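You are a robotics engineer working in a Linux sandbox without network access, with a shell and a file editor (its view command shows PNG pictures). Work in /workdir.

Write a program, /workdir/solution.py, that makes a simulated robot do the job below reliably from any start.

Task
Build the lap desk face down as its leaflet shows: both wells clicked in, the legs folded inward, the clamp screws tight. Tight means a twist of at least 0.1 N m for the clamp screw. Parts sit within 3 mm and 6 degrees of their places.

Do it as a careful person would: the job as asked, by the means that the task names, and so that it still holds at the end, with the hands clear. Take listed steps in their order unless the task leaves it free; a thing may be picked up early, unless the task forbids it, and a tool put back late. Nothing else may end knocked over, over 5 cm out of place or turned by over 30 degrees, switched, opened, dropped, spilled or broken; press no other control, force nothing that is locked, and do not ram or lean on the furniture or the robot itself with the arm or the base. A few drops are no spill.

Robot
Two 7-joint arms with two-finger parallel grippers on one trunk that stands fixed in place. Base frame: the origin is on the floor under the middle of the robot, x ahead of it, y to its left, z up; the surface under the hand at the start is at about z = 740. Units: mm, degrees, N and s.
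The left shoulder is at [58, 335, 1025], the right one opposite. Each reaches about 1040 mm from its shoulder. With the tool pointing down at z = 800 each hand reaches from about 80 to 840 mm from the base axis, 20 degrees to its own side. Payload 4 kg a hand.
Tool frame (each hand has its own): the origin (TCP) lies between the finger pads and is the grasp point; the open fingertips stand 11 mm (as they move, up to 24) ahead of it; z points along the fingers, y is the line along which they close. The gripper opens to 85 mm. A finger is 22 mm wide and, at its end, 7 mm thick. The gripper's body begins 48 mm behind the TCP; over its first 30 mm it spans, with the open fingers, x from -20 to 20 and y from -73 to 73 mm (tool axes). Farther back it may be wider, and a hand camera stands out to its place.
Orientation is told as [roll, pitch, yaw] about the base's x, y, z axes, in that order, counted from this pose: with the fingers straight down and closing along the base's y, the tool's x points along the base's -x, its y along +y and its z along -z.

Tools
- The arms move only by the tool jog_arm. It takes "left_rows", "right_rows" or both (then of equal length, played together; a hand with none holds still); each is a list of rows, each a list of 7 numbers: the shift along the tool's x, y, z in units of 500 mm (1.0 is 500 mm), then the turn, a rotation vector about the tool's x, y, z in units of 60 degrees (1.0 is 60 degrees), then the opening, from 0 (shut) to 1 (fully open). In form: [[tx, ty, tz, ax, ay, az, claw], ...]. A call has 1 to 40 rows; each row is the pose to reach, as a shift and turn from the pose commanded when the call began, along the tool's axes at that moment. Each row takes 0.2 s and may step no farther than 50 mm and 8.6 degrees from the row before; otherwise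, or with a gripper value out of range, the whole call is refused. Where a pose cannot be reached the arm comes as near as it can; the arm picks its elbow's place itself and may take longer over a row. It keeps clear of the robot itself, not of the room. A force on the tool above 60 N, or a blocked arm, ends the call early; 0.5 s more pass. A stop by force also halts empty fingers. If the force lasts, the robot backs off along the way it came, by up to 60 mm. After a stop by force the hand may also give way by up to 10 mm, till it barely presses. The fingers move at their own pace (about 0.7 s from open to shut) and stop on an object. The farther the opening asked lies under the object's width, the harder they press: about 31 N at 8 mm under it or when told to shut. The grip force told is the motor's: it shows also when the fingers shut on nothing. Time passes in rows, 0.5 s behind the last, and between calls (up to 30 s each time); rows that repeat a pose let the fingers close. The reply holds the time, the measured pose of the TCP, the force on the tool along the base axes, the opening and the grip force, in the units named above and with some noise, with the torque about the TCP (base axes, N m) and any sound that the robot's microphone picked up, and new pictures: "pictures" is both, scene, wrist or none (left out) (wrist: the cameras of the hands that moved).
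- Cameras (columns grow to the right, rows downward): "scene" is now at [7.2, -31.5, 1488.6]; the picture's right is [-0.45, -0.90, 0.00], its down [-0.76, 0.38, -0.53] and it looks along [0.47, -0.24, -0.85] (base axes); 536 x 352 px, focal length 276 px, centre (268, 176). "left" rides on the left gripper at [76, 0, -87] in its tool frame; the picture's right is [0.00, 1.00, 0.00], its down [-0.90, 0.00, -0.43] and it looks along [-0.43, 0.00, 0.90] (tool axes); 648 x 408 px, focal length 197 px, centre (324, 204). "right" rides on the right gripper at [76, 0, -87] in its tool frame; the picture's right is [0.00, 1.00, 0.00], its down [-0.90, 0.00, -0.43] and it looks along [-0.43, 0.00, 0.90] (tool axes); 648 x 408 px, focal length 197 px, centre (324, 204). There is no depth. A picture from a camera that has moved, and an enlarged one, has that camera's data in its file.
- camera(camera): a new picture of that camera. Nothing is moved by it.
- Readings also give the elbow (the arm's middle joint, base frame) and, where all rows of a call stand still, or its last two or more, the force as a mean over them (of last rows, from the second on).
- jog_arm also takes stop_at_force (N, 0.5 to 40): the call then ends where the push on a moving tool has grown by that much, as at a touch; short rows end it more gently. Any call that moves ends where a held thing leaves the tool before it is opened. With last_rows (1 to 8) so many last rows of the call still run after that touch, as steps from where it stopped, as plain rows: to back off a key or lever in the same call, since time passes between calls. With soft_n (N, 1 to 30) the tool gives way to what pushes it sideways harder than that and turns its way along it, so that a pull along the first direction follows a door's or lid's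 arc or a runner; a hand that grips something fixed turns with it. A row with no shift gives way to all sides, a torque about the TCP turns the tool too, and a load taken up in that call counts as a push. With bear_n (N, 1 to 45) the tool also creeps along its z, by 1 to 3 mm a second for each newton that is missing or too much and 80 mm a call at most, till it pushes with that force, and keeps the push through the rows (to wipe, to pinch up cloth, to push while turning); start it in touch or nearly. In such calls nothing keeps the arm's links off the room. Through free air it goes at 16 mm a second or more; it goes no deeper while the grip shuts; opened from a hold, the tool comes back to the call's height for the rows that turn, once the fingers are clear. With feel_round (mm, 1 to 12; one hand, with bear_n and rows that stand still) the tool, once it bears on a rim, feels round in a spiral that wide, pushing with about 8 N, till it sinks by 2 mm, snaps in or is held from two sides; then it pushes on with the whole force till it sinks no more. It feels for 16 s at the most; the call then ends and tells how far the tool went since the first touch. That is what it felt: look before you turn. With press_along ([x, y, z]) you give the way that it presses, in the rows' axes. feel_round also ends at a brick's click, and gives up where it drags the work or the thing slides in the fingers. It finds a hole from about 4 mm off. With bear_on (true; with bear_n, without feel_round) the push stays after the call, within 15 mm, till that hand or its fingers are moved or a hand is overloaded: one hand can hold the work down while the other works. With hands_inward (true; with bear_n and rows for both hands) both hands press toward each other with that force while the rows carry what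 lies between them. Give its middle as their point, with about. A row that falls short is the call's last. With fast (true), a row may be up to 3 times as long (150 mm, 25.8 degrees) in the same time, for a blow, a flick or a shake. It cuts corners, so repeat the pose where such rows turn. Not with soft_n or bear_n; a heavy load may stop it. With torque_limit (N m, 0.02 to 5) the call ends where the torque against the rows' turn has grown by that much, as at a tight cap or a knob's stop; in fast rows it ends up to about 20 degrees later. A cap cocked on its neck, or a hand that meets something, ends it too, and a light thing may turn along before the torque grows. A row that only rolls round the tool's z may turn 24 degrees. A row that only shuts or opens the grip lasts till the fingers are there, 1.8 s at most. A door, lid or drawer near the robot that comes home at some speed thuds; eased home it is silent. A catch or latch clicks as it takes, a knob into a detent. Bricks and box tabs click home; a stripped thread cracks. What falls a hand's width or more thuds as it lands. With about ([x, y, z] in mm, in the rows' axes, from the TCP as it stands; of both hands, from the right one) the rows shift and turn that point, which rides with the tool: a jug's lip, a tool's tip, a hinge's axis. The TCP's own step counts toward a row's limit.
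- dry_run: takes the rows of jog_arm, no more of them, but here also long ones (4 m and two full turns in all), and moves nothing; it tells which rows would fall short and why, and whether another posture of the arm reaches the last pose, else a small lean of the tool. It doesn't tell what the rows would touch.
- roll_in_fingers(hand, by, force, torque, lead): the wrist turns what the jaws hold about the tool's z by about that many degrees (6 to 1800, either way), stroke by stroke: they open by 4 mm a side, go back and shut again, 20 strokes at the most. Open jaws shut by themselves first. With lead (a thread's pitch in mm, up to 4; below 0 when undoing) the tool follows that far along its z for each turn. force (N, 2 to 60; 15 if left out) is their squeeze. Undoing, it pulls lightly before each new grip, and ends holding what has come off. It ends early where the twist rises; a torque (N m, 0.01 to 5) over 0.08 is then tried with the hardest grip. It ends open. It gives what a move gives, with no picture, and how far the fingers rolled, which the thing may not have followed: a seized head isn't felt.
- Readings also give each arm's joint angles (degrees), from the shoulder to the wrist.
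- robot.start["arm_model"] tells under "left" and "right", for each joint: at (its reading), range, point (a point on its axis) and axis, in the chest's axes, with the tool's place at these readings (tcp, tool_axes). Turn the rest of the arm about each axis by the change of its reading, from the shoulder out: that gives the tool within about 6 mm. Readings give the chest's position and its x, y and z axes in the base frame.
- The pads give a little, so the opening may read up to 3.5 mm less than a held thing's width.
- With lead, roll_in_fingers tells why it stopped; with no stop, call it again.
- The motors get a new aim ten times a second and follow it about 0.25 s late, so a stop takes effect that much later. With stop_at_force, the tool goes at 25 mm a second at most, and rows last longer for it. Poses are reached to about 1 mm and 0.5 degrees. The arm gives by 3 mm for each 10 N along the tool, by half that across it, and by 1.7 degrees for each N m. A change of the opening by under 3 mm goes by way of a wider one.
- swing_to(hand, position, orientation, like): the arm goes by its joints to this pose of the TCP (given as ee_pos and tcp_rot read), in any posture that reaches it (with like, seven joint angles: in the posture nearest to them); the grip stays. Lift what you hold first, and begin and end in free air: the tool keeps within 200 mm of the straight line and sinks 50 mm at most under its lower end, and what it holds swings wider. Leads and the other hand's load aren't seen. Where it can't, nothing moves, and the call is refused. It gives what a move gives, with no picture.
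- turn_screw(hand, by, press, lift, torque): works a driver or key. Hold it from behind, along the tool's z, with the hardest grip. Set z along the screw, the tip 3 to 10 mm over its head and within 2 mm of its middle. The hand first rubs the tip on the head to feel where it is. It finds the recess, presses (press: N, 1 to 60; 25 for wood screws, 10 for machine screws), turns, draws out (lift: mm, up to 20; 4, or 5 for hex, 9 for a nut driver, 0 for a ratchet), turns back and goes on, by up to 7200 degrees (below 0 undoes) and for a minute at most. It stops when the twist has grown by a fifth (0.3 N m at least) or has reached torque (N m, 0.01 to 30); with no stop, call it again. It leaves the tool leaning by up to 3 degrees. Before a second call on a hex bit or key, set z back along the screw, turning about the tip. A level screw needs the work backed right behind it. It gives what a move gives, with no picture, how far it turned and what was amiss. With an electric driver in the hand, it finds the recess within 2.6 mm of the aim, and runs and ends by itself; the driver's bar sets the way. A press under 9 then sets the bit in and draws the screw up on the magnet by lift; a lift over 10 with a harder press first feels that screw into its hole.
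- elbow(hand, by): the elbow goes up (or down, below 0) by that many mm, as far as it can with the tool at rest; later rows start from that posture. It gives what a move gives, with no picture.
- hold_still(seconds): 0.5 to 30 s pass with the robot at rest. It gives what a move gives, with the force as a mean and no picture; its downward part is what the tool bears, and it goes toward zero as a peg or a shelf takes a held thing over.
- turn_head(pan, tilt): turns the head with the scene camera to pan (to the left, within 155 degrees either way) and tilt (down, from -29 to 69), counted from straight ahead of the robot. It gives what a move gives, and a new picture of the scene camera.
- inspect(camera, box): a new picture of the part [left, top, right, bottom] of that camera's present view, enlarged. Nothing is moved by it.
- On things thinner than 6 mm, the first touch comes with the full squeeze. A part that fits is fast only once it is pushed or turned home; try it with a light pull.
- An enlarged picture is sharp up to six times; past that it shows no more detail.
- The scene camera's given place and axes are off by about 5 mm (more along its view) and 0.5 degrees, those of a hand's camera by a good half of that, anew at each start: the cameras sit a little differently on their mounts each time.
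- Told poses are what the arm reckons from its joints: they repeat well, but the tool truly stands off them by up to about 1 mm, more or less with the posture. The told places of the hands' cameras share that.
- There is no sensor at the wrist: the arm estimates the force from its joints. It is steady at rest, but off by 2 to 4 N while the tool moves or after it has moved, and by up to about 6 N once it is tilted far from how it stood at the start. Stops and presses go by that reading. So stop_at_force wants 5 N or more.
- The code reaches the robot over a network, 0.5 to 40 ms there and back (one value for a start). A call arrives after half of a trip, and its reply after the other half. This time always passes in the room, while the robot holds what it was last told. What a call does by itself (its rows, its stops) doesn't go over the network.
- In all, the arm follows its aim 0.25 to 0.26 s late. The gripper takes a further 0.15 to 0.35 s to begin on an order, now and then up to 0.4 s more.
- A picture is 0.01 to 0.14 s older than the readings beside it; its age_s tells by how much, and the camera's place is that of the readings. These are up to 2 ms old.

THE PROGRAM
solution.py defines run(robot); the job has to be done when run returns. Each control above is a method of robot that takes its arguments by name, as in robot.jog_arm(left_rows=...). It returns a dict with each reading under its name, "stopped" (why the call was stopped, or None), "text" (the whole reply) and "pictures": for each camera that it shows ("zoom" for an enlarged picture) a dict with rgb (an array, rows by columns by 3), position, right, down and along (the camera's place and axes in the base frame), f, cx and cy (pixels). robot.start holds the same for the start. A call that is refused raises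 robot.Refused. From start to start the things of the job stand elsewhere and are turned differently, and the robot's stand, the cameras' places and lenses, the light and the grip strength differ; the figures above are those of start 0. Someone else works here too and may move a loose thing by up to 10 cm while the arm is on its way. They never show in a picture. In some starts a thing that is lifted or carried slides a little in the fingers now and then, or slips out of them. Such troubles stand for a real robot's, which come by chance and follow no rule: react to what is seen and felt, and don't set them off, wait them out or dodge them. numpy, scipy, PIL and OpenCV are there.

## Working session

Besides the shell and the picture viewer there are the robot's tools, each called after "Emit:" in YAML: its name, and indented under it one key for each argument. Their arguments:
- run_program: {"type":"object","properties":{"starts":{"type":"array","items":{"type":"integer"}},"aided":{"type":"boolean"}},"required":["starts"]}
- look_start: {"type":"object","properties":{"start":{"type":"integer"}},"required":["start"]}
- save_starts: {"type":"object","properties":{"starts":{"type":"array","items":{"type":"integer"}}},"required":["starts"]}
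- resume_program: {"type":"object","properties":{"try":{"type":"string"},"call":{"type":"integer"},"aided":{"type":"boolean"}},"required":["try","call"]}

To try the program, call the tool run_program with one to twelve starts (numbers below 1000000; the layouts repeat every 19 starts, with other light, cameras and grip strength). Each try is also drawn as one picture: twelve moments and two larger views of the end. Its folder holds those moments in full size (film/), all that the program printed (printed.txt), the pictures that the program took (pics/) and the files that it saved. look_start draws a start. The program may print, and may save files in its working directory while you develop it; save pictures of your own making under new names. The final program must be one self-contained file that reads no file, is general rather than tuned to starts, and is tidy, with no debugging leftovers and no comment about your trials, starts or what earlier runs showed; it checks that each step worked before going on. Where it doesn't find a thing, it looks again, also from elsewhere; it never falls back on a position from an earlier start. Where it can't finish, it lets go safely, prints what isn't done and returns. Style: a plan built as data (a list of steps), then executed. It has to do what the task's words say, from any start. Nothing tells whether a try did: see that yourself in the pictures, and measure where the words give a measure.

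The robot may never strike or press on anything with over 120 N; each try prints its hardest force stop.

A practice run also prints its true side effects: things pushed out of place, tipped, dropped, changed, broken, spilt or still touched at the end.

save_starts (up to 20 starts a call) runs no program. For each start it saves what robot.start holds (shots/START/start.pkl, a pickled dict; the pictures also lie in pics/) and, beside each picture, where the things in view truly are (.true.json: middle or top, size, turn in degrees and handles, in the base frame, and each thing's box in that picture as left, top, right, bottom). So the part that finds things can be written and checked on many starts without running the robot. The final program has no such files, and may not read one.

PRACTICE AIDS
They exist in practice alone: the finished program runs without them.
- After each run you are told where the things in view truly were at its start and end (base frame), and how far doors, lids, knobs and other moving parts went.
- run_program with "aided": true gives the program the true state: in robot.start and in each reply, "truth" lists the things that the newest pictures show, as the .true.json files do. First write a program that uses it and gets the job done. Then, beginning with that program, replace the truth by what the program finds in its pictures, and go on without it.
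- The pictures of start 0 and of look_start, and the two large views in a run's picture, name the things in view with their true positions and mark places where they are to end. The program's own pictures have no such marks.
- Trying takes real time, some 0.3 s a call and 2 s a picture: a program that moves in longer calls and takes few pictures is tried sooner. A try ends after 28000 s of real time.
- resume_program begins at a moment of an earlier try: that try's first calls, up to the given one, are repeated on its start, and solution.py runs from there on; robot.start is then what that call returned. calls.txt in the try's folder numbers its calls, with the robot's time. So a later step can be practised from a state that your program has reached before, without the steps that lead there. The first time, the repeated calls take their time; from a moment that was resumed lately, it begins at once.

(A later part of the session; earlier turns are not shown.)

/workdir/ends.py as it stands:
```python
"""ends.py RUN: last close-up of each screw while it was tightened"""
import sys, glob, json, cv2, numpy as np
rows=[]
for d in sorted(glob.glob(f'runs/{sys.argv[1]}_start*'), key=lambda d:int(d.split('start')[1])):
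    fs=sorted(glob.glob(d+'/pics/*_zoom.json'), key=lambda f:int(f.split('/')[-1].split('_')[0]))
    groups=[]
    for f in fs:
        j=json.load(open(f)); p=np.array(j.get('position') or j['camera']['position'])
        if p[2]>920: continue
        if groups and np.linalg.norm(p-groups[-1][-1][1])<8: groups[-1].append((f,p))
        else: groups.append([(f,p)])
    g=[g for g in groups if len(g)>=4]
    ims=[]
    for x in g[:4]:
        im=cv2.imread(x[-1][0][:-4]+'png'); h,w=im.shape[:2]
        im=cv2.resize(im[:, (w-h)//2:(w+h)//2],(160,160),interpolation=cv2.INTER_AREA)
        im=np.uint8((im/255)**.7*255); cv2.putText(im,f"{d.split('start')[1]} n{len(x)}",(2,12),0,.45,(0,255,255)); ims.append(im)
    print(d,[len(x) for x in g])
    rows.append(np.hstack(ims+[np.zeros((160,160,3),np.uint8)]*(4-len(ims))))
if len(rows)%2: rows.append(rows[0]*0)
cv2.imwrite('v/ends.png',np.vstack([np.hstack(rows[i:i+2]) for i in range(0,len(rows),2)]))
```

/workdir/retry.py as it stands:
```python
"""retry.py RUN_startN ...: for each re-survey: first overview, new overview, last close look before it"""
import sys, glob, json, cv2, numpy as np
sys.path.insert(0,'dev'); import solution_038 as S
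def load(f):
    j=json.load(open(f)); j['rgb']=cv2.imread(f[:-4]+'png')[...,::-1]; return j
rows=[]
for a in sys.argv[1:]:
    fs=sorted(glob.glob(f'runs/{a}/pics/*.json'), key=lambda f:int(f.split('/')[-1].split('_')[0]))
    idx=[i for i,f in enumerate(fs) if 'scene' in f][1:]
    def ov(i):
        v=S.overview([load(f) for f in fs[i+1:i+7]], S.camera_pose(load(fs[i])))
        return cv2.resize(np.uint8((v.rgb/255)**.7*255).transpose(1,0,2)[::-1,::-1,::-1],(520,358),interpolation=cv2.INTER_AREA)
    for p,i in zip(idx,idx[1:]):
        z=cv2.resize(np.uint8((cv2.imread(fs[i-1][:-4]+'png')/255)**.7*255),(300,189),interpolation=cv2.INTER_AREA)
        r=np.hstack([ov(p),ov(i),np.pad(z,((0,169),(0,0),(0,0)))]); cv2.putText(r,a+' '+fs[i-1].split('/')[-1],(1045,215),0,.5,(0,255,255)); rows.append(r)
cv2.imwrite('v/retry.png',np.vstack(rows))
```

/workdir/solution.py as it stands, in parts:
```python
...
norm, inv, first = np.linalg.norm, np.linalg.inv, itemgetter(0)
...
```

View /workdir/v/r2.png

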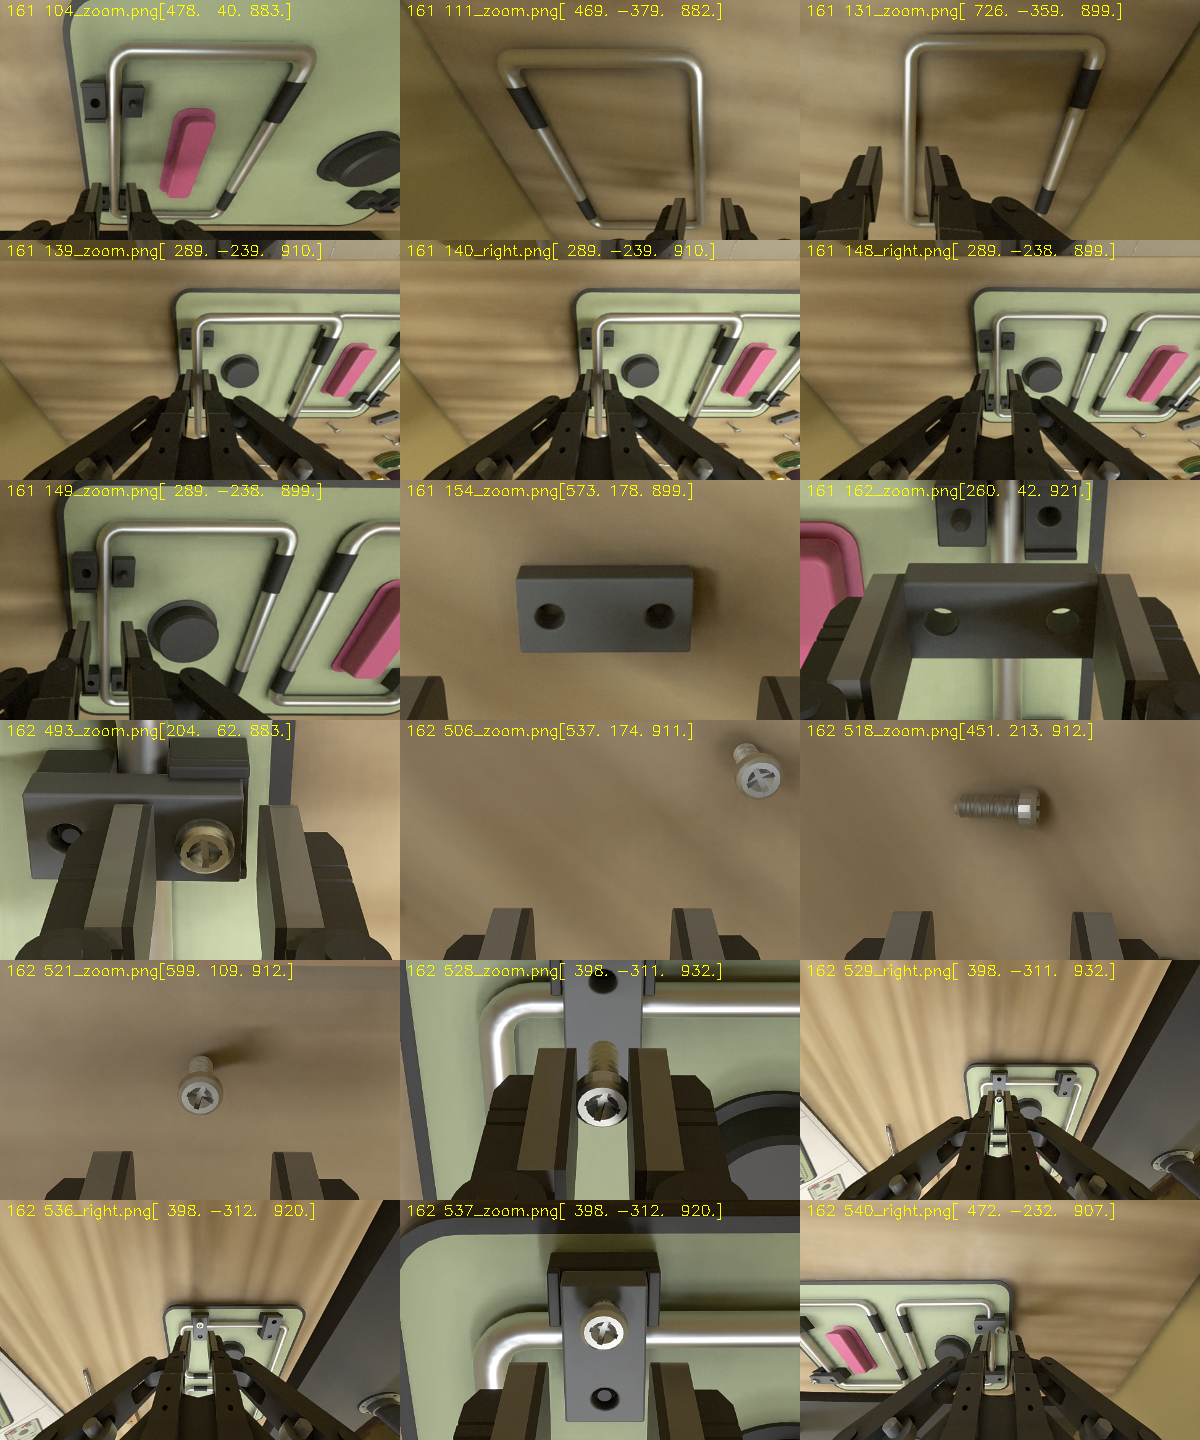

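Emit:
run_program:
  starts: [166,167,168,169,170,171,172,173,174,175,176,177]

```text
start 166: the program ran to its end; ended at 1422 s after 775 calls; force stops 0; side effects: none; picture: runs/050_start166/film.png
truly, at the start (base frame, mm): desk board middle [445.0, 45.0, 755.0], turned -86.0 degrees; folding leg middle [400.0, -348.0, 745.0], turned -91.0 degrees; folding leg middle [608.0, -345.0, 745.0], turned -100.0 degrees; leg clamp middle [602.0, 164.0, 744.0], turned 178.0 degrees; leg clamp middle [508.0, -187.0, 744.0], turned 158.0 degrees; leg clamp middle [446.0, -195.0, 744.0], turned -99.0 degrees; leg clamp middle [587.0, -226.0, 744.0], turned -111.0 degrees; clamp screw middle [591.0, 127.0, 751.0], turned 39.0 degrees; clamp screw middle [618.0, -167.0, 751.0], turned -17.0 degrees; clamp screw middle [683.0, 140.0, 751.0], turned -57.0 degrees; clamp screw middle [652.0, -172.0, 751.0], turned 167.0 degrees; pen well middle [643.0, -91.0, 753.0], turned -112.0 degrees; crayon well middle [740.0, -178.0, 752.0], turned 155.0 degrees; bangle middle [625.0, 300.0, 747.0], turned 130.0 degrees; bangle middle [620.0, 395.0, 747.0], turned -150.0 degrees; screw holder middle [670.0, 50.0, 746.0], turned -90.0 degrees
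truly, at the end (base frame, mm): desk board middle [447.0, 50.0, 755.0], turned -87.0 degrees; folding leg middle [450.0, -30.0, 757.0], turned 93.0 degrees; folding leg middle [443.0, 131.0, 757.0], turned -87.0 degrees; leg clamp middle [492.0, 192.0, 767.0], turned 92.0 degrees; leg clamp middle [388.0, 188.0, 767.0], turned -88.0 degrees; leg clamp middle [505.0, -87.0, 767.0], turned -88.0 degrees; leg clamp middle [401.0, -92.0, 767.0], turned 93.0 degrees; clamp screw middle [491.0, 205.0, 765.0], turned -62.0 degrees; clamp screw middle [388.0, 200.0, 765.0], turned -160.0 degrees; clamp screw middle [402.0, -104.0, 765.0], turned 65.0 degrees; pen well middle [450.0, -27.0, 757.0], turned 161.0 degrees; crayon well middle [443.0, 128.0, 756.0], turned -87.0 degrees

start 167: the program ran to its end; ended at 1420 s after 789 calls; force stops 0; side effects: none; picture: runs/050_start167/film.png
truly, at the start (base frame, mm): desk board middle [452.0, -131.0, 755.0], turned -90.0 degrees; folding leg middle [476.0, -392.0, 745.0], turned -89.0 degrees; folding leg middle [702.0, -397.0, 745.0], turned -105.0 degrees; leg clamp middle [460.0, 106.0, 744.0], turned 100.0 degrees; leg clamp middle [662.0, 130.0, 744.0], turned -44.0 degrees; leg clamp middle [807.0, 66.0, 744.0], turned 95.0 degrees; leg clamp middle [664.0, -110.0, 744.0], turned -4.0 degrees; clamp screw middle [588.0, -105.0, 751.0], turned 91.0 degrees; clamp screw middle [764.0, -183.0, 751.0], turned 161.0 degrees; clamp screw middle [711.0, -218.0, 751.0], turned 168.0 degrees; clamp screw middle [506.0, 173.0, 751.0], turned 154.0 degrees; pen well middle [640.0, -251.0, 753.0], turned -153.0 degrees; crayon well middle [663.0, -168.0, 752.0], turned -93.0 degrees; bangle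 middle [625.0, 250.0, 747.0], turned 130.0 degrees; bangle middle [620.0, 345.0, 747.0], turned -150.0 degrees; bangle middle [720.0, 250.0, 747.0], turned -173.0 degrees
truly, at the end (base frame, mm): desk board middle [445.0, -127.0, 755.0], turned -92.0 degrees; folding leg middle [443.0, -207.0, 757.0], turned 88.0 degrees; folding leg middle [447.0, -47.0, 757.0], turned -92.0 degrees; leg clamp middle [397.0, 14.0, 767.0], turned -91.0 degrees; leg clamp middle [501.0, 10.0, 767.0], turned 89.0 degrees; leg clamp middle [492.0, -269.0, 767.0], turned -91.0 degrees; leg clamp middle [389.0, -265.0, 767.0], turned 90.0 degrees; clamp screw middle [492.0, -282.0, 765.0], turned -141.0 degrees; clamp screw middle [388.0, -278.0, 765.0], turned 51.0 degrees; clamp screw middle [502.0, 23.0, 765.0], turned 57.0 degrees; clamp screw middle [398.0, 27.0, 765.0], turned 43.0 degrees; pen well middle [442.0, -205.0, 757.0], turned 115.0 degrees; crayon well middle [447.0, -49.0, 756.0], turned 88.0 degrees
fit clamp 3: the clamp slipped out of the fingers

start 168: the program ran to its end; ended at 1226 s after 748 calls; force stops 0; side effects: none; picture: runs/050_start168/film.png
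truly, at the start (base frame, mm): desk board middle [403.0, 4.0, 755.0], turned 92.0 degrees; folding leg middle [369.0, -372.0, 745.0], turned 20.0 degrees; folding leg middle [592.0, -368.0, 745.0], turned 12.0 degrees; leg clamp middle [580.0, -70.0, 744.0], turned 59.0 degrees; leg clamp middle [655.0, 200.0, 744.0], turned -175.0 degrees; leg clamp middle [492.0, -223.0, 744.0], turned -61.0 degrees; leg clamp middle [565.0, 67.0, 744.0], turned -178.0 degrees; clamp screw middle [556.0, -191.0, 751.0], turned 123.0 degrees; clamp screw middle [638.0, 163.0, 751.0], turned -146.0 degrees; clamp screw middle [715.0, -128.0, 751.0], turned 133.0 degrees; clamp screw middle [574.0, 16.0, 751.0], turned 74.0 degrees; pen well middle [637.0, -192.0, 753.0], turned 170.0 degrees; crayon well middle [378.0, -209.0, 752.0], turned 91.0 degrees; screw holder middle [620.0, 50.0, 746.0], turned -90.0 degrees; bangle middle [575.0, 300.0, 747.0], turned 130.0 degrees; assembly screwdriver middle [733.0, 33.0, 755.0], turned -87.0 degrees
truly, at the end (base frame, mm): desk board middle [400.0, 4.0, 755.0], turned 90.0 degrees; folding leg middle [400.0, -77.0, 757.0], turned 91.0 degrees; folding leg middle [399.0, 84.0, 757.0], turned -89.0 degrees; leg clamp middle [453.0, -136.0, 767.0], turned 91.0 degrees; leg clamp middle [450.0, 144.0, 767.0], turned -90.0 degrees; leg clamp middle [349.0, -137.0, 767.0], turned -92.0 degrees; leg clamp middle [346.0, 144.0, 767.0], turned -90.0 degrees; clamp screw middle [349.0, -150.0, 765.0], turned -174.0 degrees; clamp screw middle [450.0, 157.0, 765.0], turned -83.0 degrees; clamp screw middle [453.0, -149.0, 765.0], turned -164.0 degrees; clamp screw middle [346.0, 156.0, 765.0], turned 138.0 degrees; pen well middle [399.0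, 82.0, 757.0], turned -100.0 degrees; crayon well middle [400.0, -74.0, 756.0], turned 90.0 degrees; bangle middle [570.0, 395.0, 747.0], turned -150.0 degrees; bangle middle [575.0, 300.0, 747.0], turned 130.0 degrees

start 169: the program ran to its end; ended at 1296 s after 770 calls; force stops 0; side effects: none; picture: runs/050_start169/film.png
truly, at the start (base frame, mm): desk board middle [344.0, 25.0, 755.0], turned 85.0 degrees; folding leg middle [308.0, -345.0, 745.0], turned -84.0 degrees; folding leg middle [582.0, -330.0, 745.0], turned -110.0 degrees; leg clamp middle [514.0, 102.0, 744.0], turned 26.0 degrees; leg clamp middle [513.0, 37.0, 744.0], turned 9.0 degrees; leg clamp middle [683.0, -108.0, 744.0], turned -108.0 degrees; leg clamp middle [625.0, -202.0, 744.0], turned -172.0 degrees; clamp screw middle [492.0, -144.0, 751.0], turned 8.0 degrees; clamp screw middle [633.0, 177.0, 751.0], turned -124.0 degrees; clamp screw middle [511.0, -117.0, 751.0], turned 177.0 degrees; clamp screw middle [515.0, -85.0, 751.0], turned -45.0 degrees; pen well middle [340.0, -209.0, 753.0], turned -179.0 degrees; crayon well middle [437.0, -200.0, 752.0], turned 85.0 degrees; bangle middle [525.0, 300.0, 747.0], turned 130.0 degrees; bangle middle [620.0, 300.0, 747.0], turned -173.0 degrees; screw holder middle [570.0, 50.0, 746.0], turned -90.0 degrees
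truly, at the end (base frame, mm): desk board middle [344.0, 27.0, 755.0], turned 83.0 degrees; folding leg middle [353.0, 107.0, 757.0], turned -97.0 degrees; folding leg middle [336.0, -53.0, 757.0], turned 84.0 degrees; leg clamp middle [309.0, 172.0, 767.0], turned 83.0 degrees; leg clamp middle [412.0, 160.0, 767.0], turned 83.0 degrees; leg clamp middle [276.0, -106.0, 767.0], turned -96.0 degrees; leg clamp middle [380.0, -118.0, 767.0], turned -99.0 degrees; clamp screw middle [378.0, -131.0, 765.0], turned 67.0 degrees; clamp screw middle [275.0, -119.0, 765.0], turned -122.0 degrees; pen well middle [353.0, 104.0, 757.0], turned -95.0 degrees; crayon well middle [335.0, -51.0, 756.0], turned 83.0 degrees; bangle middle [520.0, 395.0, 747.0], turned -150.0 degrees; bangle middle [525.0, 300.0, 747.0], turned 130.0 degrees

start 170: the program ran to its end; ended at 1422 s after 775 calls; force stops 0; side effects: none; picture: runs/050_start170/film.png
truly, at the start (base frame, mm): desk board middle [394.0, -80.0, 755.0], turned -91.0 degrees; folding leg middle [354.0, -419.0, 745.0], turned -177.0 degrees; folding leg middle [567.0, -420.0, 745.0], turned 117.0 degrees; leg clamp middle [552.0, 133.0, 744.0], turned 55.0 degrees; leg clamp middle [547.0, -83.0, 744.0], turned 124.0 degrees; leg clamp middle [724.0, 117.0, 744.0], turned 68.0 degrees; leg clamp middle [559.0, -250.0, 744.0], turned 129.0 degrees; clamp screw middle [735.0, -194.0, 751.0], turned -23.0 degrees; clamp screw middle [581.0, -20.0, 751.0], turned -13.0 degrees; clamp screw middle [539.0, -31.0, 751.0], turned 125.0 degrees; clamp screw middle [592.0, -85.0, 751.0], turned -68.0 degrees; pen well middle [656.0, -261.0, 753.0], turned 173.0 degrees; crayon well middle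 [593.0, -159.0, 752.0], turned -85.0 degrees; bangle middle [575.0, 250.0, 747.0], turned 130.0 degrees; screw holder middle [620.0, 0.0, 746.0], turned -90.0 degrees; bangle middle [670.0, 250.0, 747.0], turned -173.0 degrees
truly, at the end (base frame, mm): desk board middle [393.0, -82.0, 755.0], turned -91.0 degrees; folding leg middle [392.0, -162.0, 757.0], turned 89.0 degrees; folding leg middle [394.0, -2.0, 757.0], turned -91.0 degrees; leg clamp middle [342.0, 59.0, 767.0], turned -91.0 degrees; leg clamp middle [447.0, 57.0, 767.0], turned -91.0 degrees; leg clamp middle [339.0, -221.0, 767.0], turned -90.0 degrees; leg clamp middle [442.0, -223.0, 767.0], turned 88.0 degrees; clamp screw middle [442.0, -235.0, 765.0], turned -131.0 degrees; pen well middle [392.0, -160.0, 757.0], turned 82.0 degrees; crayon well middle [394.0, -4.0, 756.0], turned 89.0 degrees; bangle middle [570.0, 345.0, 747.0], turned -150.0 degrees

start 171: the program ran to its end; ended at 1465 s after 799 calls; force stops 0; side effects: none; picture: runs/050_start171/film.png
truly, at the start (base frame, mm): desk board middle [336.0, -109.0, 755.0], turned -94.0 degrees; folding leg middle [335.0, -434.0, 745.0], turned -115.0 degrees; folding leg middle [612.0, -414.0, 745.0], turned -103.0 degrees; leg clamp middle [389.0, 153.0, 744.0], turned 158.0 degrees; leg clamp middle [522.0, -94.0, 744.0], turned -7.0 degrees; leg clamp middle [507.0, 103.0, 744.0], turned 104.0 degrees; leg clamp middle [611.0, 143.0, 744.0], turned -54.0 degrees; clamp screw middle [465.0, 117.0, 751.0], turned 125.0 degrees; clamp screw middle [663.0, -279.0, 751.0], turned -66.0 degrees; clamp screw middle [503.0, 0.0, 751.0], turned 69.0 degrees; clamp screw middle [627.0, -212.0, 751.0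], turned 61.0 degrees; pen well middle [535.0, -247.0, 753.0], turned 98.0 degrees; crayon well middle [536.0, -169.0, 752.0], turned -85.0 degrees; bangle middle [525.0, 250.0, 747.0], turned 130.0 degrees; bangle middle [520.0, 345.0, 747.0], turned -150.0 degrees; assembly screwdriver middle [677.0, -76.0, 755.0], turned -85.0 degrees
truly, at the end (base frame, mm): desk board middle [338.0, -108.0, 755.0], turned -93.0 degrees; folding leg middle [333.0, -188.0, 757.0], turned 87.0 degrees; folding leg middle [342.0, -28.0, 757.0], turned -93.0 degrees; leg clamp middle [294.0, 35.0, 767.0], turned -95.0 degrees; leg clamp middle [382.0, -250.0, 767.0], turned 86.0 degrees; leg clamp middle [278.0, -244.0, 767.0], turned -92.0 degrees; leg clamp middle [398.0, 29.0, 767.0], turned 86.0 degrees; clamp screw middle [381.0, -263.0, 765.0], turned 180.0 degrees; clamp screw middle [277.0, -257.0, 765.0], turned -6.0 degrees; pen well middle [333.0, -186.0, 757.0], turned 5.0 degrees; crayon well middle [342.0, -30.0, 756.0], turned -93.0 degrees; bangle middle [520.0, 345.0, 747.0], turned -150.0 degrees
fit crayon well: the crayon well slipped out of the fingers
fit clamp 3: the clamp is not where it was

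start 172: the program ran to its end; ended at 1488 s after 836 calls; force stops 0; side effects: none; picture: runs/050_start172/film.png
truly, at the start (base frame, mm): desk board middle [332.0, -60.0, 755.0], turned -92.0 degrees; folding leg middle [312.0, -347.0, 745.0], turned -81.0 degrees; folding leg middle [568.0, -359.0, 745.0], turned -79.0 degrees; leg clamp middle [477.0, 76.0, 744.0], turned -98.0 degrees; leg clamp middle [367.0, 139.0, 744.0], turned 1.0 degrees; leg clamp middle [498.0, -9.0, 744.0], turned 27.0 degrees; leg clamp middle [521.0, -77.0, 744.0], turned -170.0 degrees; clamp screw middle [569.0, 196.0, 751.0], turned 87.0 degrees; clamp screw middle [612.0, -100.0, 751.0], turned -65.0 degrees; clamp screw middle [503.0, 203.0, 751.0], turned 24.0 degrees; clamp screw middle [638.0, -249.0, 751.0], turned -19.0 degrees; pen well middle [527.0, -168.0, 753.0], turned -102.0 degrees; crayon well middle [621.0, -178.0, 752.0], turned -4.0 degrees; bangle middle [525.0, 300.0, 747.0], turned 130.0 degrees; bangle middle [620.0, 300.0, 747.0], turned -173.0 degrees; bangle middle [520.0, 395.0, 747.0], turned -150.0 degrees
truly, at the end (base frame, mm): desk board middle [332.0, -57.0, 755.0], turned -93.0 degrees; folding leg middle [329.0, -137.0, 757.0], turned 87.0 degrees; folding leg middle [337.0, 23.0, 757.0], turned -92.0 degrees; leg clamp middle [391.0, 81.0, 767.0], turned 88.0 degrees; leg clamp middle [287.0, 86.0, 767.0], turned -93.0 degrees; leg clamp middle [377.0, -199.0, 767.0], turned -92.0 degrees; leg clamp middle [274.0, -194.0, 767.0], turned 86.0 degrees; clamp screw middle [376.0, -212.0, 765.0], turned -121.0 degrees; clamp screw middle [273.0, -207.0, 765.0], turned 54.0 degrees; pen well middle [328.0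, -135.0, 757.0], turned 163.0 degrees; crayon well middle [336.0, 21.0, 756.0], turned 87.0 degrees; bangle middle [520.0, 395.0, 747.0], turned -150.0 degrees; bangle middle [525.0, 300.0, 747.0], turned 130.0 degrees
put in screw 1: the fingers did not get the screw

start 173: the program ran to its end; ended at 1452 s after 747 calls; force stops 0; side effects: none; picture: runs/050_start173/film.png
truly, at the start (base frame, mm): desk board middle [395.0, -67.0, 755.0], turned -86.0 degrees; folding leg middle [371.0, -367.0, 745.0], turned -17.0 degrees; folding leg middle [646.0, -327.0, 745.0], turned -102.0 degrees; leg clamp middle [509.0, 207.0, 744.0], turned 163.0 degrees; leg clamp middle [556.0, -62.0, 744.0], turned -3.0 degrees; leg clamp middle [452.0, 193.0, 744.0], turned -83.0 degrees; leg clamp middle [633.0, -147.0, 744.0], turned -98.0 degrees; clamp screw middle [487.0, 139.0, 751.0], turned -144.0 degrees; clamp screw middle [586.0, -134.0, 751.0], turned -74.0 degrees; clamp screw middle [540.0, -133.0, 751.0], turned 105.0 degrees; clamp screw middle [574.0, 155.0, 751.0], turned -174.0 degrees; pen well middle [571.0, -200.0, 753.0], turned -89.0 degrees; crayon well middle [712.0, -138.0, 752.0], turned 79.0 degrees; bangle middle [575.0, 300.0, 747.0], turned 130.0 degrees; screw holder middle [620.0, 50.0, 746.0], turned -90.0 degrees; bangle middle [670.0, 300.0, 747.0], turned -173.0 degrees
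truly, at the end (base frame, mm): desk board middle [396.0, -66.0, 755.0], turned -86.0 degrees; folding leg middle [401.0, -146.0, 757.0], turned 93.0 degrees; folding leg middle [392.0, 14.0, 757.0], turned -86.0 degrees; leg clamp middle [439.0, 77.0, 767.0], turned -87.0 degrees; leg clamp middle [457.0, -202.0, 767.0], turned 92.0 degrees; leg clamp middle [336.0, 71.0, 767.0], turned 93.0 degrees; leg clamp middle [353.0, -208.0, 767.0], turned -87.0 degrees; clamp screw middle [354.0, -221.0, 765.0], turned -175.0 degrees; clamp screw middle [458.0, -215.0, 765.0], turned 4.0 degrees; pen well middle [401.0, -144.0, 757.0], turned -175.0 degrees; crayon well middle [391.0, 12.0, 756.0], turned -87.0 degrees; bangle middle [570.0, 395.0, 747.0], turned -150.0 degrees; bangle middle [575.0, 300.0, 747.0], turned 130.0 degrees

start 174: the program ran to its end; ended at 1453 s after 843 calls; force stops 0; side effects: none; picture: runs/050_start174/film.png
truly, at the start (base frame, mm): desk board middle [388.0, -45.0, 755.0], turned -95.0 degrees; folding leg middle [378.0, -321.0, 745.0], turned -88.0 degrees; folding leg middle [600.0, -388.0, 745.0], turned -136.0 degrees; leg clamp middle [552.0, 67.0, 744.0], turned -37.0 degrees; leg clamp middle [704.0, -116.0, 744.0], turned -155.0 degrees; leg clamp middle [691.0, -241.0, 744.0], turned 106.0 degrees; leg clamp middle [479.0, 226.0, 744.0], turned 164.0 degrees; clamp screw middle [659.0, -59.0, 751.0], turned -45.0 degrees; clamp screw middle [535.0, 128.0, 751.0], turned 50.0 degrees; clamp screw middle [617.0, -162.0, 751.0], turned -71.0 degrees; clamp screw middle [553.0, 201.0, 751.0], turned 69.0 degrees; pen well middle [564.0, -205.0, 753.0], turned 84.0 degrees; crayon well middle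 [603.0, -111.0, 752.0], turned -101.0 degrees; bangle middle [575.0, 300.0, 747.0], turned 130.0 degrees; bangle middle [570.0, 395.0, 747.0], turned -150.0 degrees; bangle middle [670.0, 300.0, 747.0], turned -173.0 degrees
truly, at the end (base frame, mm): desk board middle [386.0, -45.0, 755.0], turned -96.0 degrees; folding leg middle [378.0, -125.0, 757.0], turned 84.0 degrees; folding leg middle [395.0, 35.0, 757.0], turned -96.0 degrees; leg clamp middle [452.0, 89.0, 767.0], turned 84.0 degrees; leg clamp middle [319.0, -179.0, 767.0], turned 83.0 degrees; leg clamp middle [423.0, -190.0, 767.0], turned 85.0 degrees; leg clamp middle [349.0, 99.0, 767.0], turned -95.0 degrees; clamp screw middle [318.0, -192.0, 765.0], turned -160.0 degrees; clamp screw middle [351.0, 112.0, 765.0], turned -63.0 degrees; clamp screw middle [422.0, -203.0, 765.0], turned 175.0 degrees; clamp screw middle [454.0, 101.0, 765.0], turned -46.0 degrees; pen well middle [378.0, -123.0, 757.0], turned -12.0 degrees; crayon well middle [394.0, 32.0, 756.0], turned 84.0 degrees; bangle middle [570.0, 395.0, 747.0], turned -150.0 degrees; bangle middle [575.0, 300.0, 747.0], turned 130.0 degrees
fit leg 2: the leg slipped out of the fingers
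fit leg 2: no leg is in sight and within reach

start 175: the program ran to its end; ended at 1339 s after 767 calls; force stops 0; side effects: none; picture: runs/050_start175/film.png
truly, at the start (base frame, mm): desk board middle [444.0, -87.0, 755.0], turned -94.0 degrees; folding leg middle [444.0, -391.0, 745.0], turned -12.0 degrees; folding leg middle [685.0, -284.0, 745.0], turned -7.0 degrees; leg clamp middle [460.0, 171.0, 744.0], turned 47.0 degrees; leg clamp middle [606.0, 38.0, 744.0], turned 160.0 degrees; leg clamp middle [679.0, 208.0, 744.0], turned 174.0 degrees; leg clamp middle [615.0, -21.0, 744.0], turned 6.0 degrees; clamp screw middle [544.0, 152.0, 751.0], turned 139.0 degrees; clamp screw middle [643.0, 145.0, 751.0], turned 99.0 degrees; clamp screw middle [679.0, -66.0, 751.0], turned 154.0 degrees; clamp screw middle [569.0, 212.0, 751.0], turned 39.0 degrees; pen well middle [730.0, -138.0, 753.0], turned -8.0 degrees; crayon well middle [633.0, -128.0, 752.0], turned 57.0 degrees; screw holder middle [670.0, 50.0, 746.0], turned -90.0 degrees; bangle middle [625.0, 300.0, 747.0], turned 130.0 degrees
truly, at the end (base frame, mm): desk board middle [444.0, -87.0, 755.0], turned -95.0 degrees; folding leg middle [438.0, -167.0, 757.0], turned 85.0 degrees; folding leg middle [451.0, -7.0, 757.0], turned -94.0 degrees; leg clamp middle [404.0, 57.0, 767.0], turned -94.0 degrees; leg clamp middle [381.0, -221.0, 767.0], turned -96.0 degrees; leg clamp middle [507.0, 49.0, 767.0], turned -95.0 degrees; leg clamp middle [484.0, -230.0, 767.0], turned -97.0 degrees; clamp screw middle [379.0, -234.0, 765.0], turned -20.0 degrees; clamp screw middle [483.0, -243.0, 765.0], turned 39.0 degrees; pen well middle [437.0, -164.0,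 757.0], turned -103.0 degrees; crayon well middle [450.0, -9.0, 756.0], turned -95.0 degrees
fit crayon well: the fingers did not get the crayon well

start 176: the program ran to its end; ended at 1320 s after 751 calls; force stops 0; side effects: none; picture: runs/050_start176/film.png
truly, at the start (base frame, mm): desk board middle [356.0, -44.0, 755.0], turned -90.0 degrees; folding leg middle [323.0, -337.0, 745.0], turned -105.0 degrees; folding leg middle [605.0, -357.0, 745.0], turned -80.0 degrees; leg clamp middle [410.0, 186.0, 744.0], turned -119.0 degrees; leg clamp middle [517.0, -13.0, 744.0], turned -178.0 degrees; leg clamp middle [679.0, 167.0, 744.0], turned 172.0 degrees; leg clamp middle [498.0, 52.0, 744.0], turned -106.0 degrees; clamp screw middle [614.0, -143.0, 751.0], turned -45.0 degrees; clamp screw middle [494.0, -145.0, 751.0], turned -49.0 degrees; clamp screw middle [520.0, 143.0, 751.0], turned 162.0 degrees; clamp screw middle [593.0, -58.0, 751.0], turned -30.0 degrees; pen well middle [548.0, -192.0, 753.0], turned 96.0 degrees; crayon well middle [665.0, -196.0, 752.0], turned 12.0 degrees; bangle middle [525.0, 300.0, 747.0], turned 130.0 degrees; bangle middle [620.0, 300.0, 747.0], turned -173.0 degrees; screw holder middle [570.0, 50.0, 746.0], turned -90.0 degrees
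truly, at the end (base frame, mm): desk board middle [357.0, -43.0, 755.0], turned -91.0 degrees; folding leg middle [356.0, -123.0, 757.0], turned 89.0 degrees; folding leg middle [358.0, 37.0, 757.0], turned -91.0 degrees; leg clamp middle [307.0, 98.0, 767.0], turned 88.0 degrees; leg clamp middle [303.0, -182.0, 767.0], turned 87.0 degrees; leg clamp middle [407.0, -183.0, 767.0], turned -90.0 degrees; leg clamp middle [411.0, 96.0, 767.0], turned 90.0 degrees; clamp screw middle [406.0, -196.0, 765.0], turned -160.0 degrees; clamp screw middle [302.0, -195.0, 765.0], turned -162.0 degrees; pen well middle [356.0, -121.0, 757.0], turned 5.0 degrees; crayon well middle [358.0, 35.0, 756.0], turned -91.0 degrees; bangle middle [520.0, 395.0, 747.0], turned -150.0 degrees; bangle middle [525.0, 300.0, 747.0], turned 130.0 degrees

start 177: the program ran to its end; ended at 1290 s after 757 calls; force stops 0; side effects: none; picture: runs/050_start177/film.png
truly, at the start (base frame, mm): desk board middle [385.0, -98.0, 755.0], turned -94.0 degrees; folding leg middle [357.0, -420.0, 745.0], turned 2.0 degrees; folding leg middle [644.0, -388.0, 745.0], turned 100.0 degrees; leg clamp middle [759.0, 62.0, 744.0], turned -5.0 degrees; leg clamp middle [560.0, 40.0, 744.0], turned 29.0 degrees; leg clamp middle [638.0, 126.0, 744.0], turned -36.0 degrees; leg clamp middle [549.0, -115.0, 744.0], turned -109.0 degrees; clamp screw middle [463.0, 107.0, 751.0], turned 155.0 degrees; clamp screw middle [377.0, -296.0, 751.0], turned 0.0 degrees; clamp screw middle [644.0, -146.0, 751.0], turned -88.0 degrees; clamp screw middle [636.0, -102.0, 751.0], turned -124.0 degrees; pen well middle [570.0, -207.0, 753.0], turned 100.0 degrees; crayon well middle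 [477.0, -447.0, 752.0], turned 165.0 degrees; screw holder middle [620.0, 0.0, 746.0], turned -90.0 degrees; bangle middle [575.0, 250.0, 747.0], turned 130.0 degrees; assembly screwdriver middle [694.0, -54.0, 755.0], turned -86.0 degrees
truly, at the end (base frame, mm): desk board middle [381.0, -93.0, 755.0], turned -96.0 degrees; folding leg middle [372.0, -173.0, 757.0], turned 84.0 degrees; folding leg middle [390.0, -13.0, 757.0], turned -96.0 degrees; leg clamp middle [417.0, -238.0, 767.0], turned -95.0 degrees; leg clamp middle [448.0, 40.0, 767.0], turned -95.0 degrees; leg clamp middle [345.0, 52.0, 767.0], turned 84.0 degrees; leg clamp middle [314.0, -226.0, 767.0], turned 83.0 degrees; clamp screw middle [346.0, 64.0, 765.0], turned 34.0 degrees; clamp screw middle [416.0, -250.0, 765.0], turned -120.0 degrees; pen well middle [373.0, -171.0, 757.0], turned 4.0 degrees; crayon well middle [390.0, -16.0, 756.0], turned -97.0 degrees; bangle middle [570.0, 345.0, 747.0], turned -150.0 degrees
fit crayon well: the fingers did not get the crayon well
```

```bash
cd /workdir && md5sum solution.py && python3 ends.py 050; python3 retry.py 050_start167 050_start171 050_start172 && cp v/retry.png v/retryA.png; python3 retry.py 050_start174 050_start175 050_start177; python3 - <<'E'
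import numpy as np
D={166:((447,50,-87),[(450,-30,93),(443,131,-87)],[(492,192,92),(388,188,-88),(505,-87,-88),(401,-92,93)],[(491,205),(388,200),(402,-104)],(450,-27),(443,128,-87)),
167:((445,-127,-92),[(443,-207,88),(447,-47,-92)],[(397,14,-91),(501,10,89),(492,-269,-91),(389,-265,90)],[(492,-282),(388,-278),(502,23),(398,27)],(442,-205),(447,-49,88)),
168:((400,4,90),[(400,-77,91),(399,84,-89)],[(453,-136,91),(450,144,-90),(349,-137,-92),(346,144,-90)],[(349,-150),(450,157),(453,-149),(346,156)],(399,82),(400,-74,90)),
169:((344,27,83),[(353,107,-97),(336,-53,84)],[(309,172,83),(412,160,83),(276,-106,-96),(380,-118,-99)],[(378,-131),(275,-119)],(353,104),(335,-51,83)),
170:((393,-82,-91),[(392,-162,89),(394,-2,-91)],[(342,59,-91),(447,57,-91),(339,-221,-90),(442,-223,88)],[(442,-235)],(392,-160),(394,-4,89)),
171:((338,-108,-93),[(333,-188,87),(342,-28,-93)],[(294,35,-95),(382,-250,86),(278,-244,-92),(398,29,86)],[(381,-263),(277,-257)],(333,-186),(342,-30,-93)),
172:((332,-57,-93),[(329,-137,87),(337,23,-92)],[(391,81,88),(287,86,-93),(377,-199,-92),(274,-194,86)],[(376,-212),(273,-207)],(328,-135),(336,21,87)),
173:((396,-66,-86),[(401,-146,93),(392,14,-86)],[(439,77,-87),(457,-202,92),(336,71,93),(353,-208,-87)],[(354,-221),(458,-215)],(401,-144),(391,12,-87)),
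174:((386,-45,-96),[(378,-125,84),(395,35,-96)],[(452,89,84),(319,-179,83),(423,-190,85),(349,99,-95)],[(318,-192),(351,112),(422,-203),(454,101)],(378,-123),(394,32,84)),
175:((444,-87,-95),[(438,-167,85),(451,-7,-94)],[(404,57,-94),(381,-221,-96),(507,49,-95),(484,-230,-97)],[(379,-234),(483,-243)],(437,-164),(450,-9,-95)),
176:((357,-43,-91),[(356,-123,89),(358,37,-91)],[(307,98,88),(303,-182,87),(407,-183,-90),(411,96,90)],[(406,-196),(302,-195)],(356,-121),(358,35,-91)),
177:((381,-93,-96),[(372,-173,84),(390,-13,-96)],[(417,-238,-95),(448,40,-95),(345,52,84),(314,-226,83)],[(346,64),(416,-250)],(373,-171),(390,-16,-97))}
w=lambda a,p:abs((a+p/2)%p-p/2)
for s,(b,L,C,S,p,c) in D.items():
    t=np.radians(b[2]);R=np.array([[np.cos(t),np.sin(t)],[-np.sin(t),np.cos(t)]]);f=lambda q:R@(np.array(q[:2])-b[:2])
    d=[np.linalg.norm(abs(f(q))-g) for qs,g in((L,(80,0)),(C,(140,52)),(S,(152.6,52)),([p,c],(78,0))) for q in qs]
    a=[w(q[2]-b[2]-(180 if f(q)[0]>0 else 0),360) for q in L]+[w(q[2]-b[2],180) for q in C+[c]]
    print(s,round(max(d),1),max(a))
E
```

```text
20eb27d641e4a1725e35dbed58657eb5  solution.py
runs/050_start166 [11, 8, 8, 10]
runs/050_start167 [7, 7, 9, 9]
runs/050_start168 [9, 9, 9, 9]
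runs/050_start169 [9, 11, 9, 9]
runs/050_start170 [8, 11, 8, 11]
runs/050_start171 [7, 9, 9, 9]
runs/050_start172 [10, 11, 8, 10]
runs/050_start173 [8, 7, 9, 7]
runs/050_start174 [11, 9, 11, 9]
runs/050_start175 [9, 9, 7, 9]
runs/050_start176 [9, 9, 9, 9]
runs/050_start177 [9, 7, 7, 9]
166 1.5 1.0
167 1.4 2.0
168 2.1 2.0
169 1.8 2.0
170 1.5 1.0
171 1.3 2.0
172 1.3 1.0
173 1.9 2.0
174 0.8 1.0
175 1.5 2.0
176 1.0 2.0
177 1.1 1.0
```

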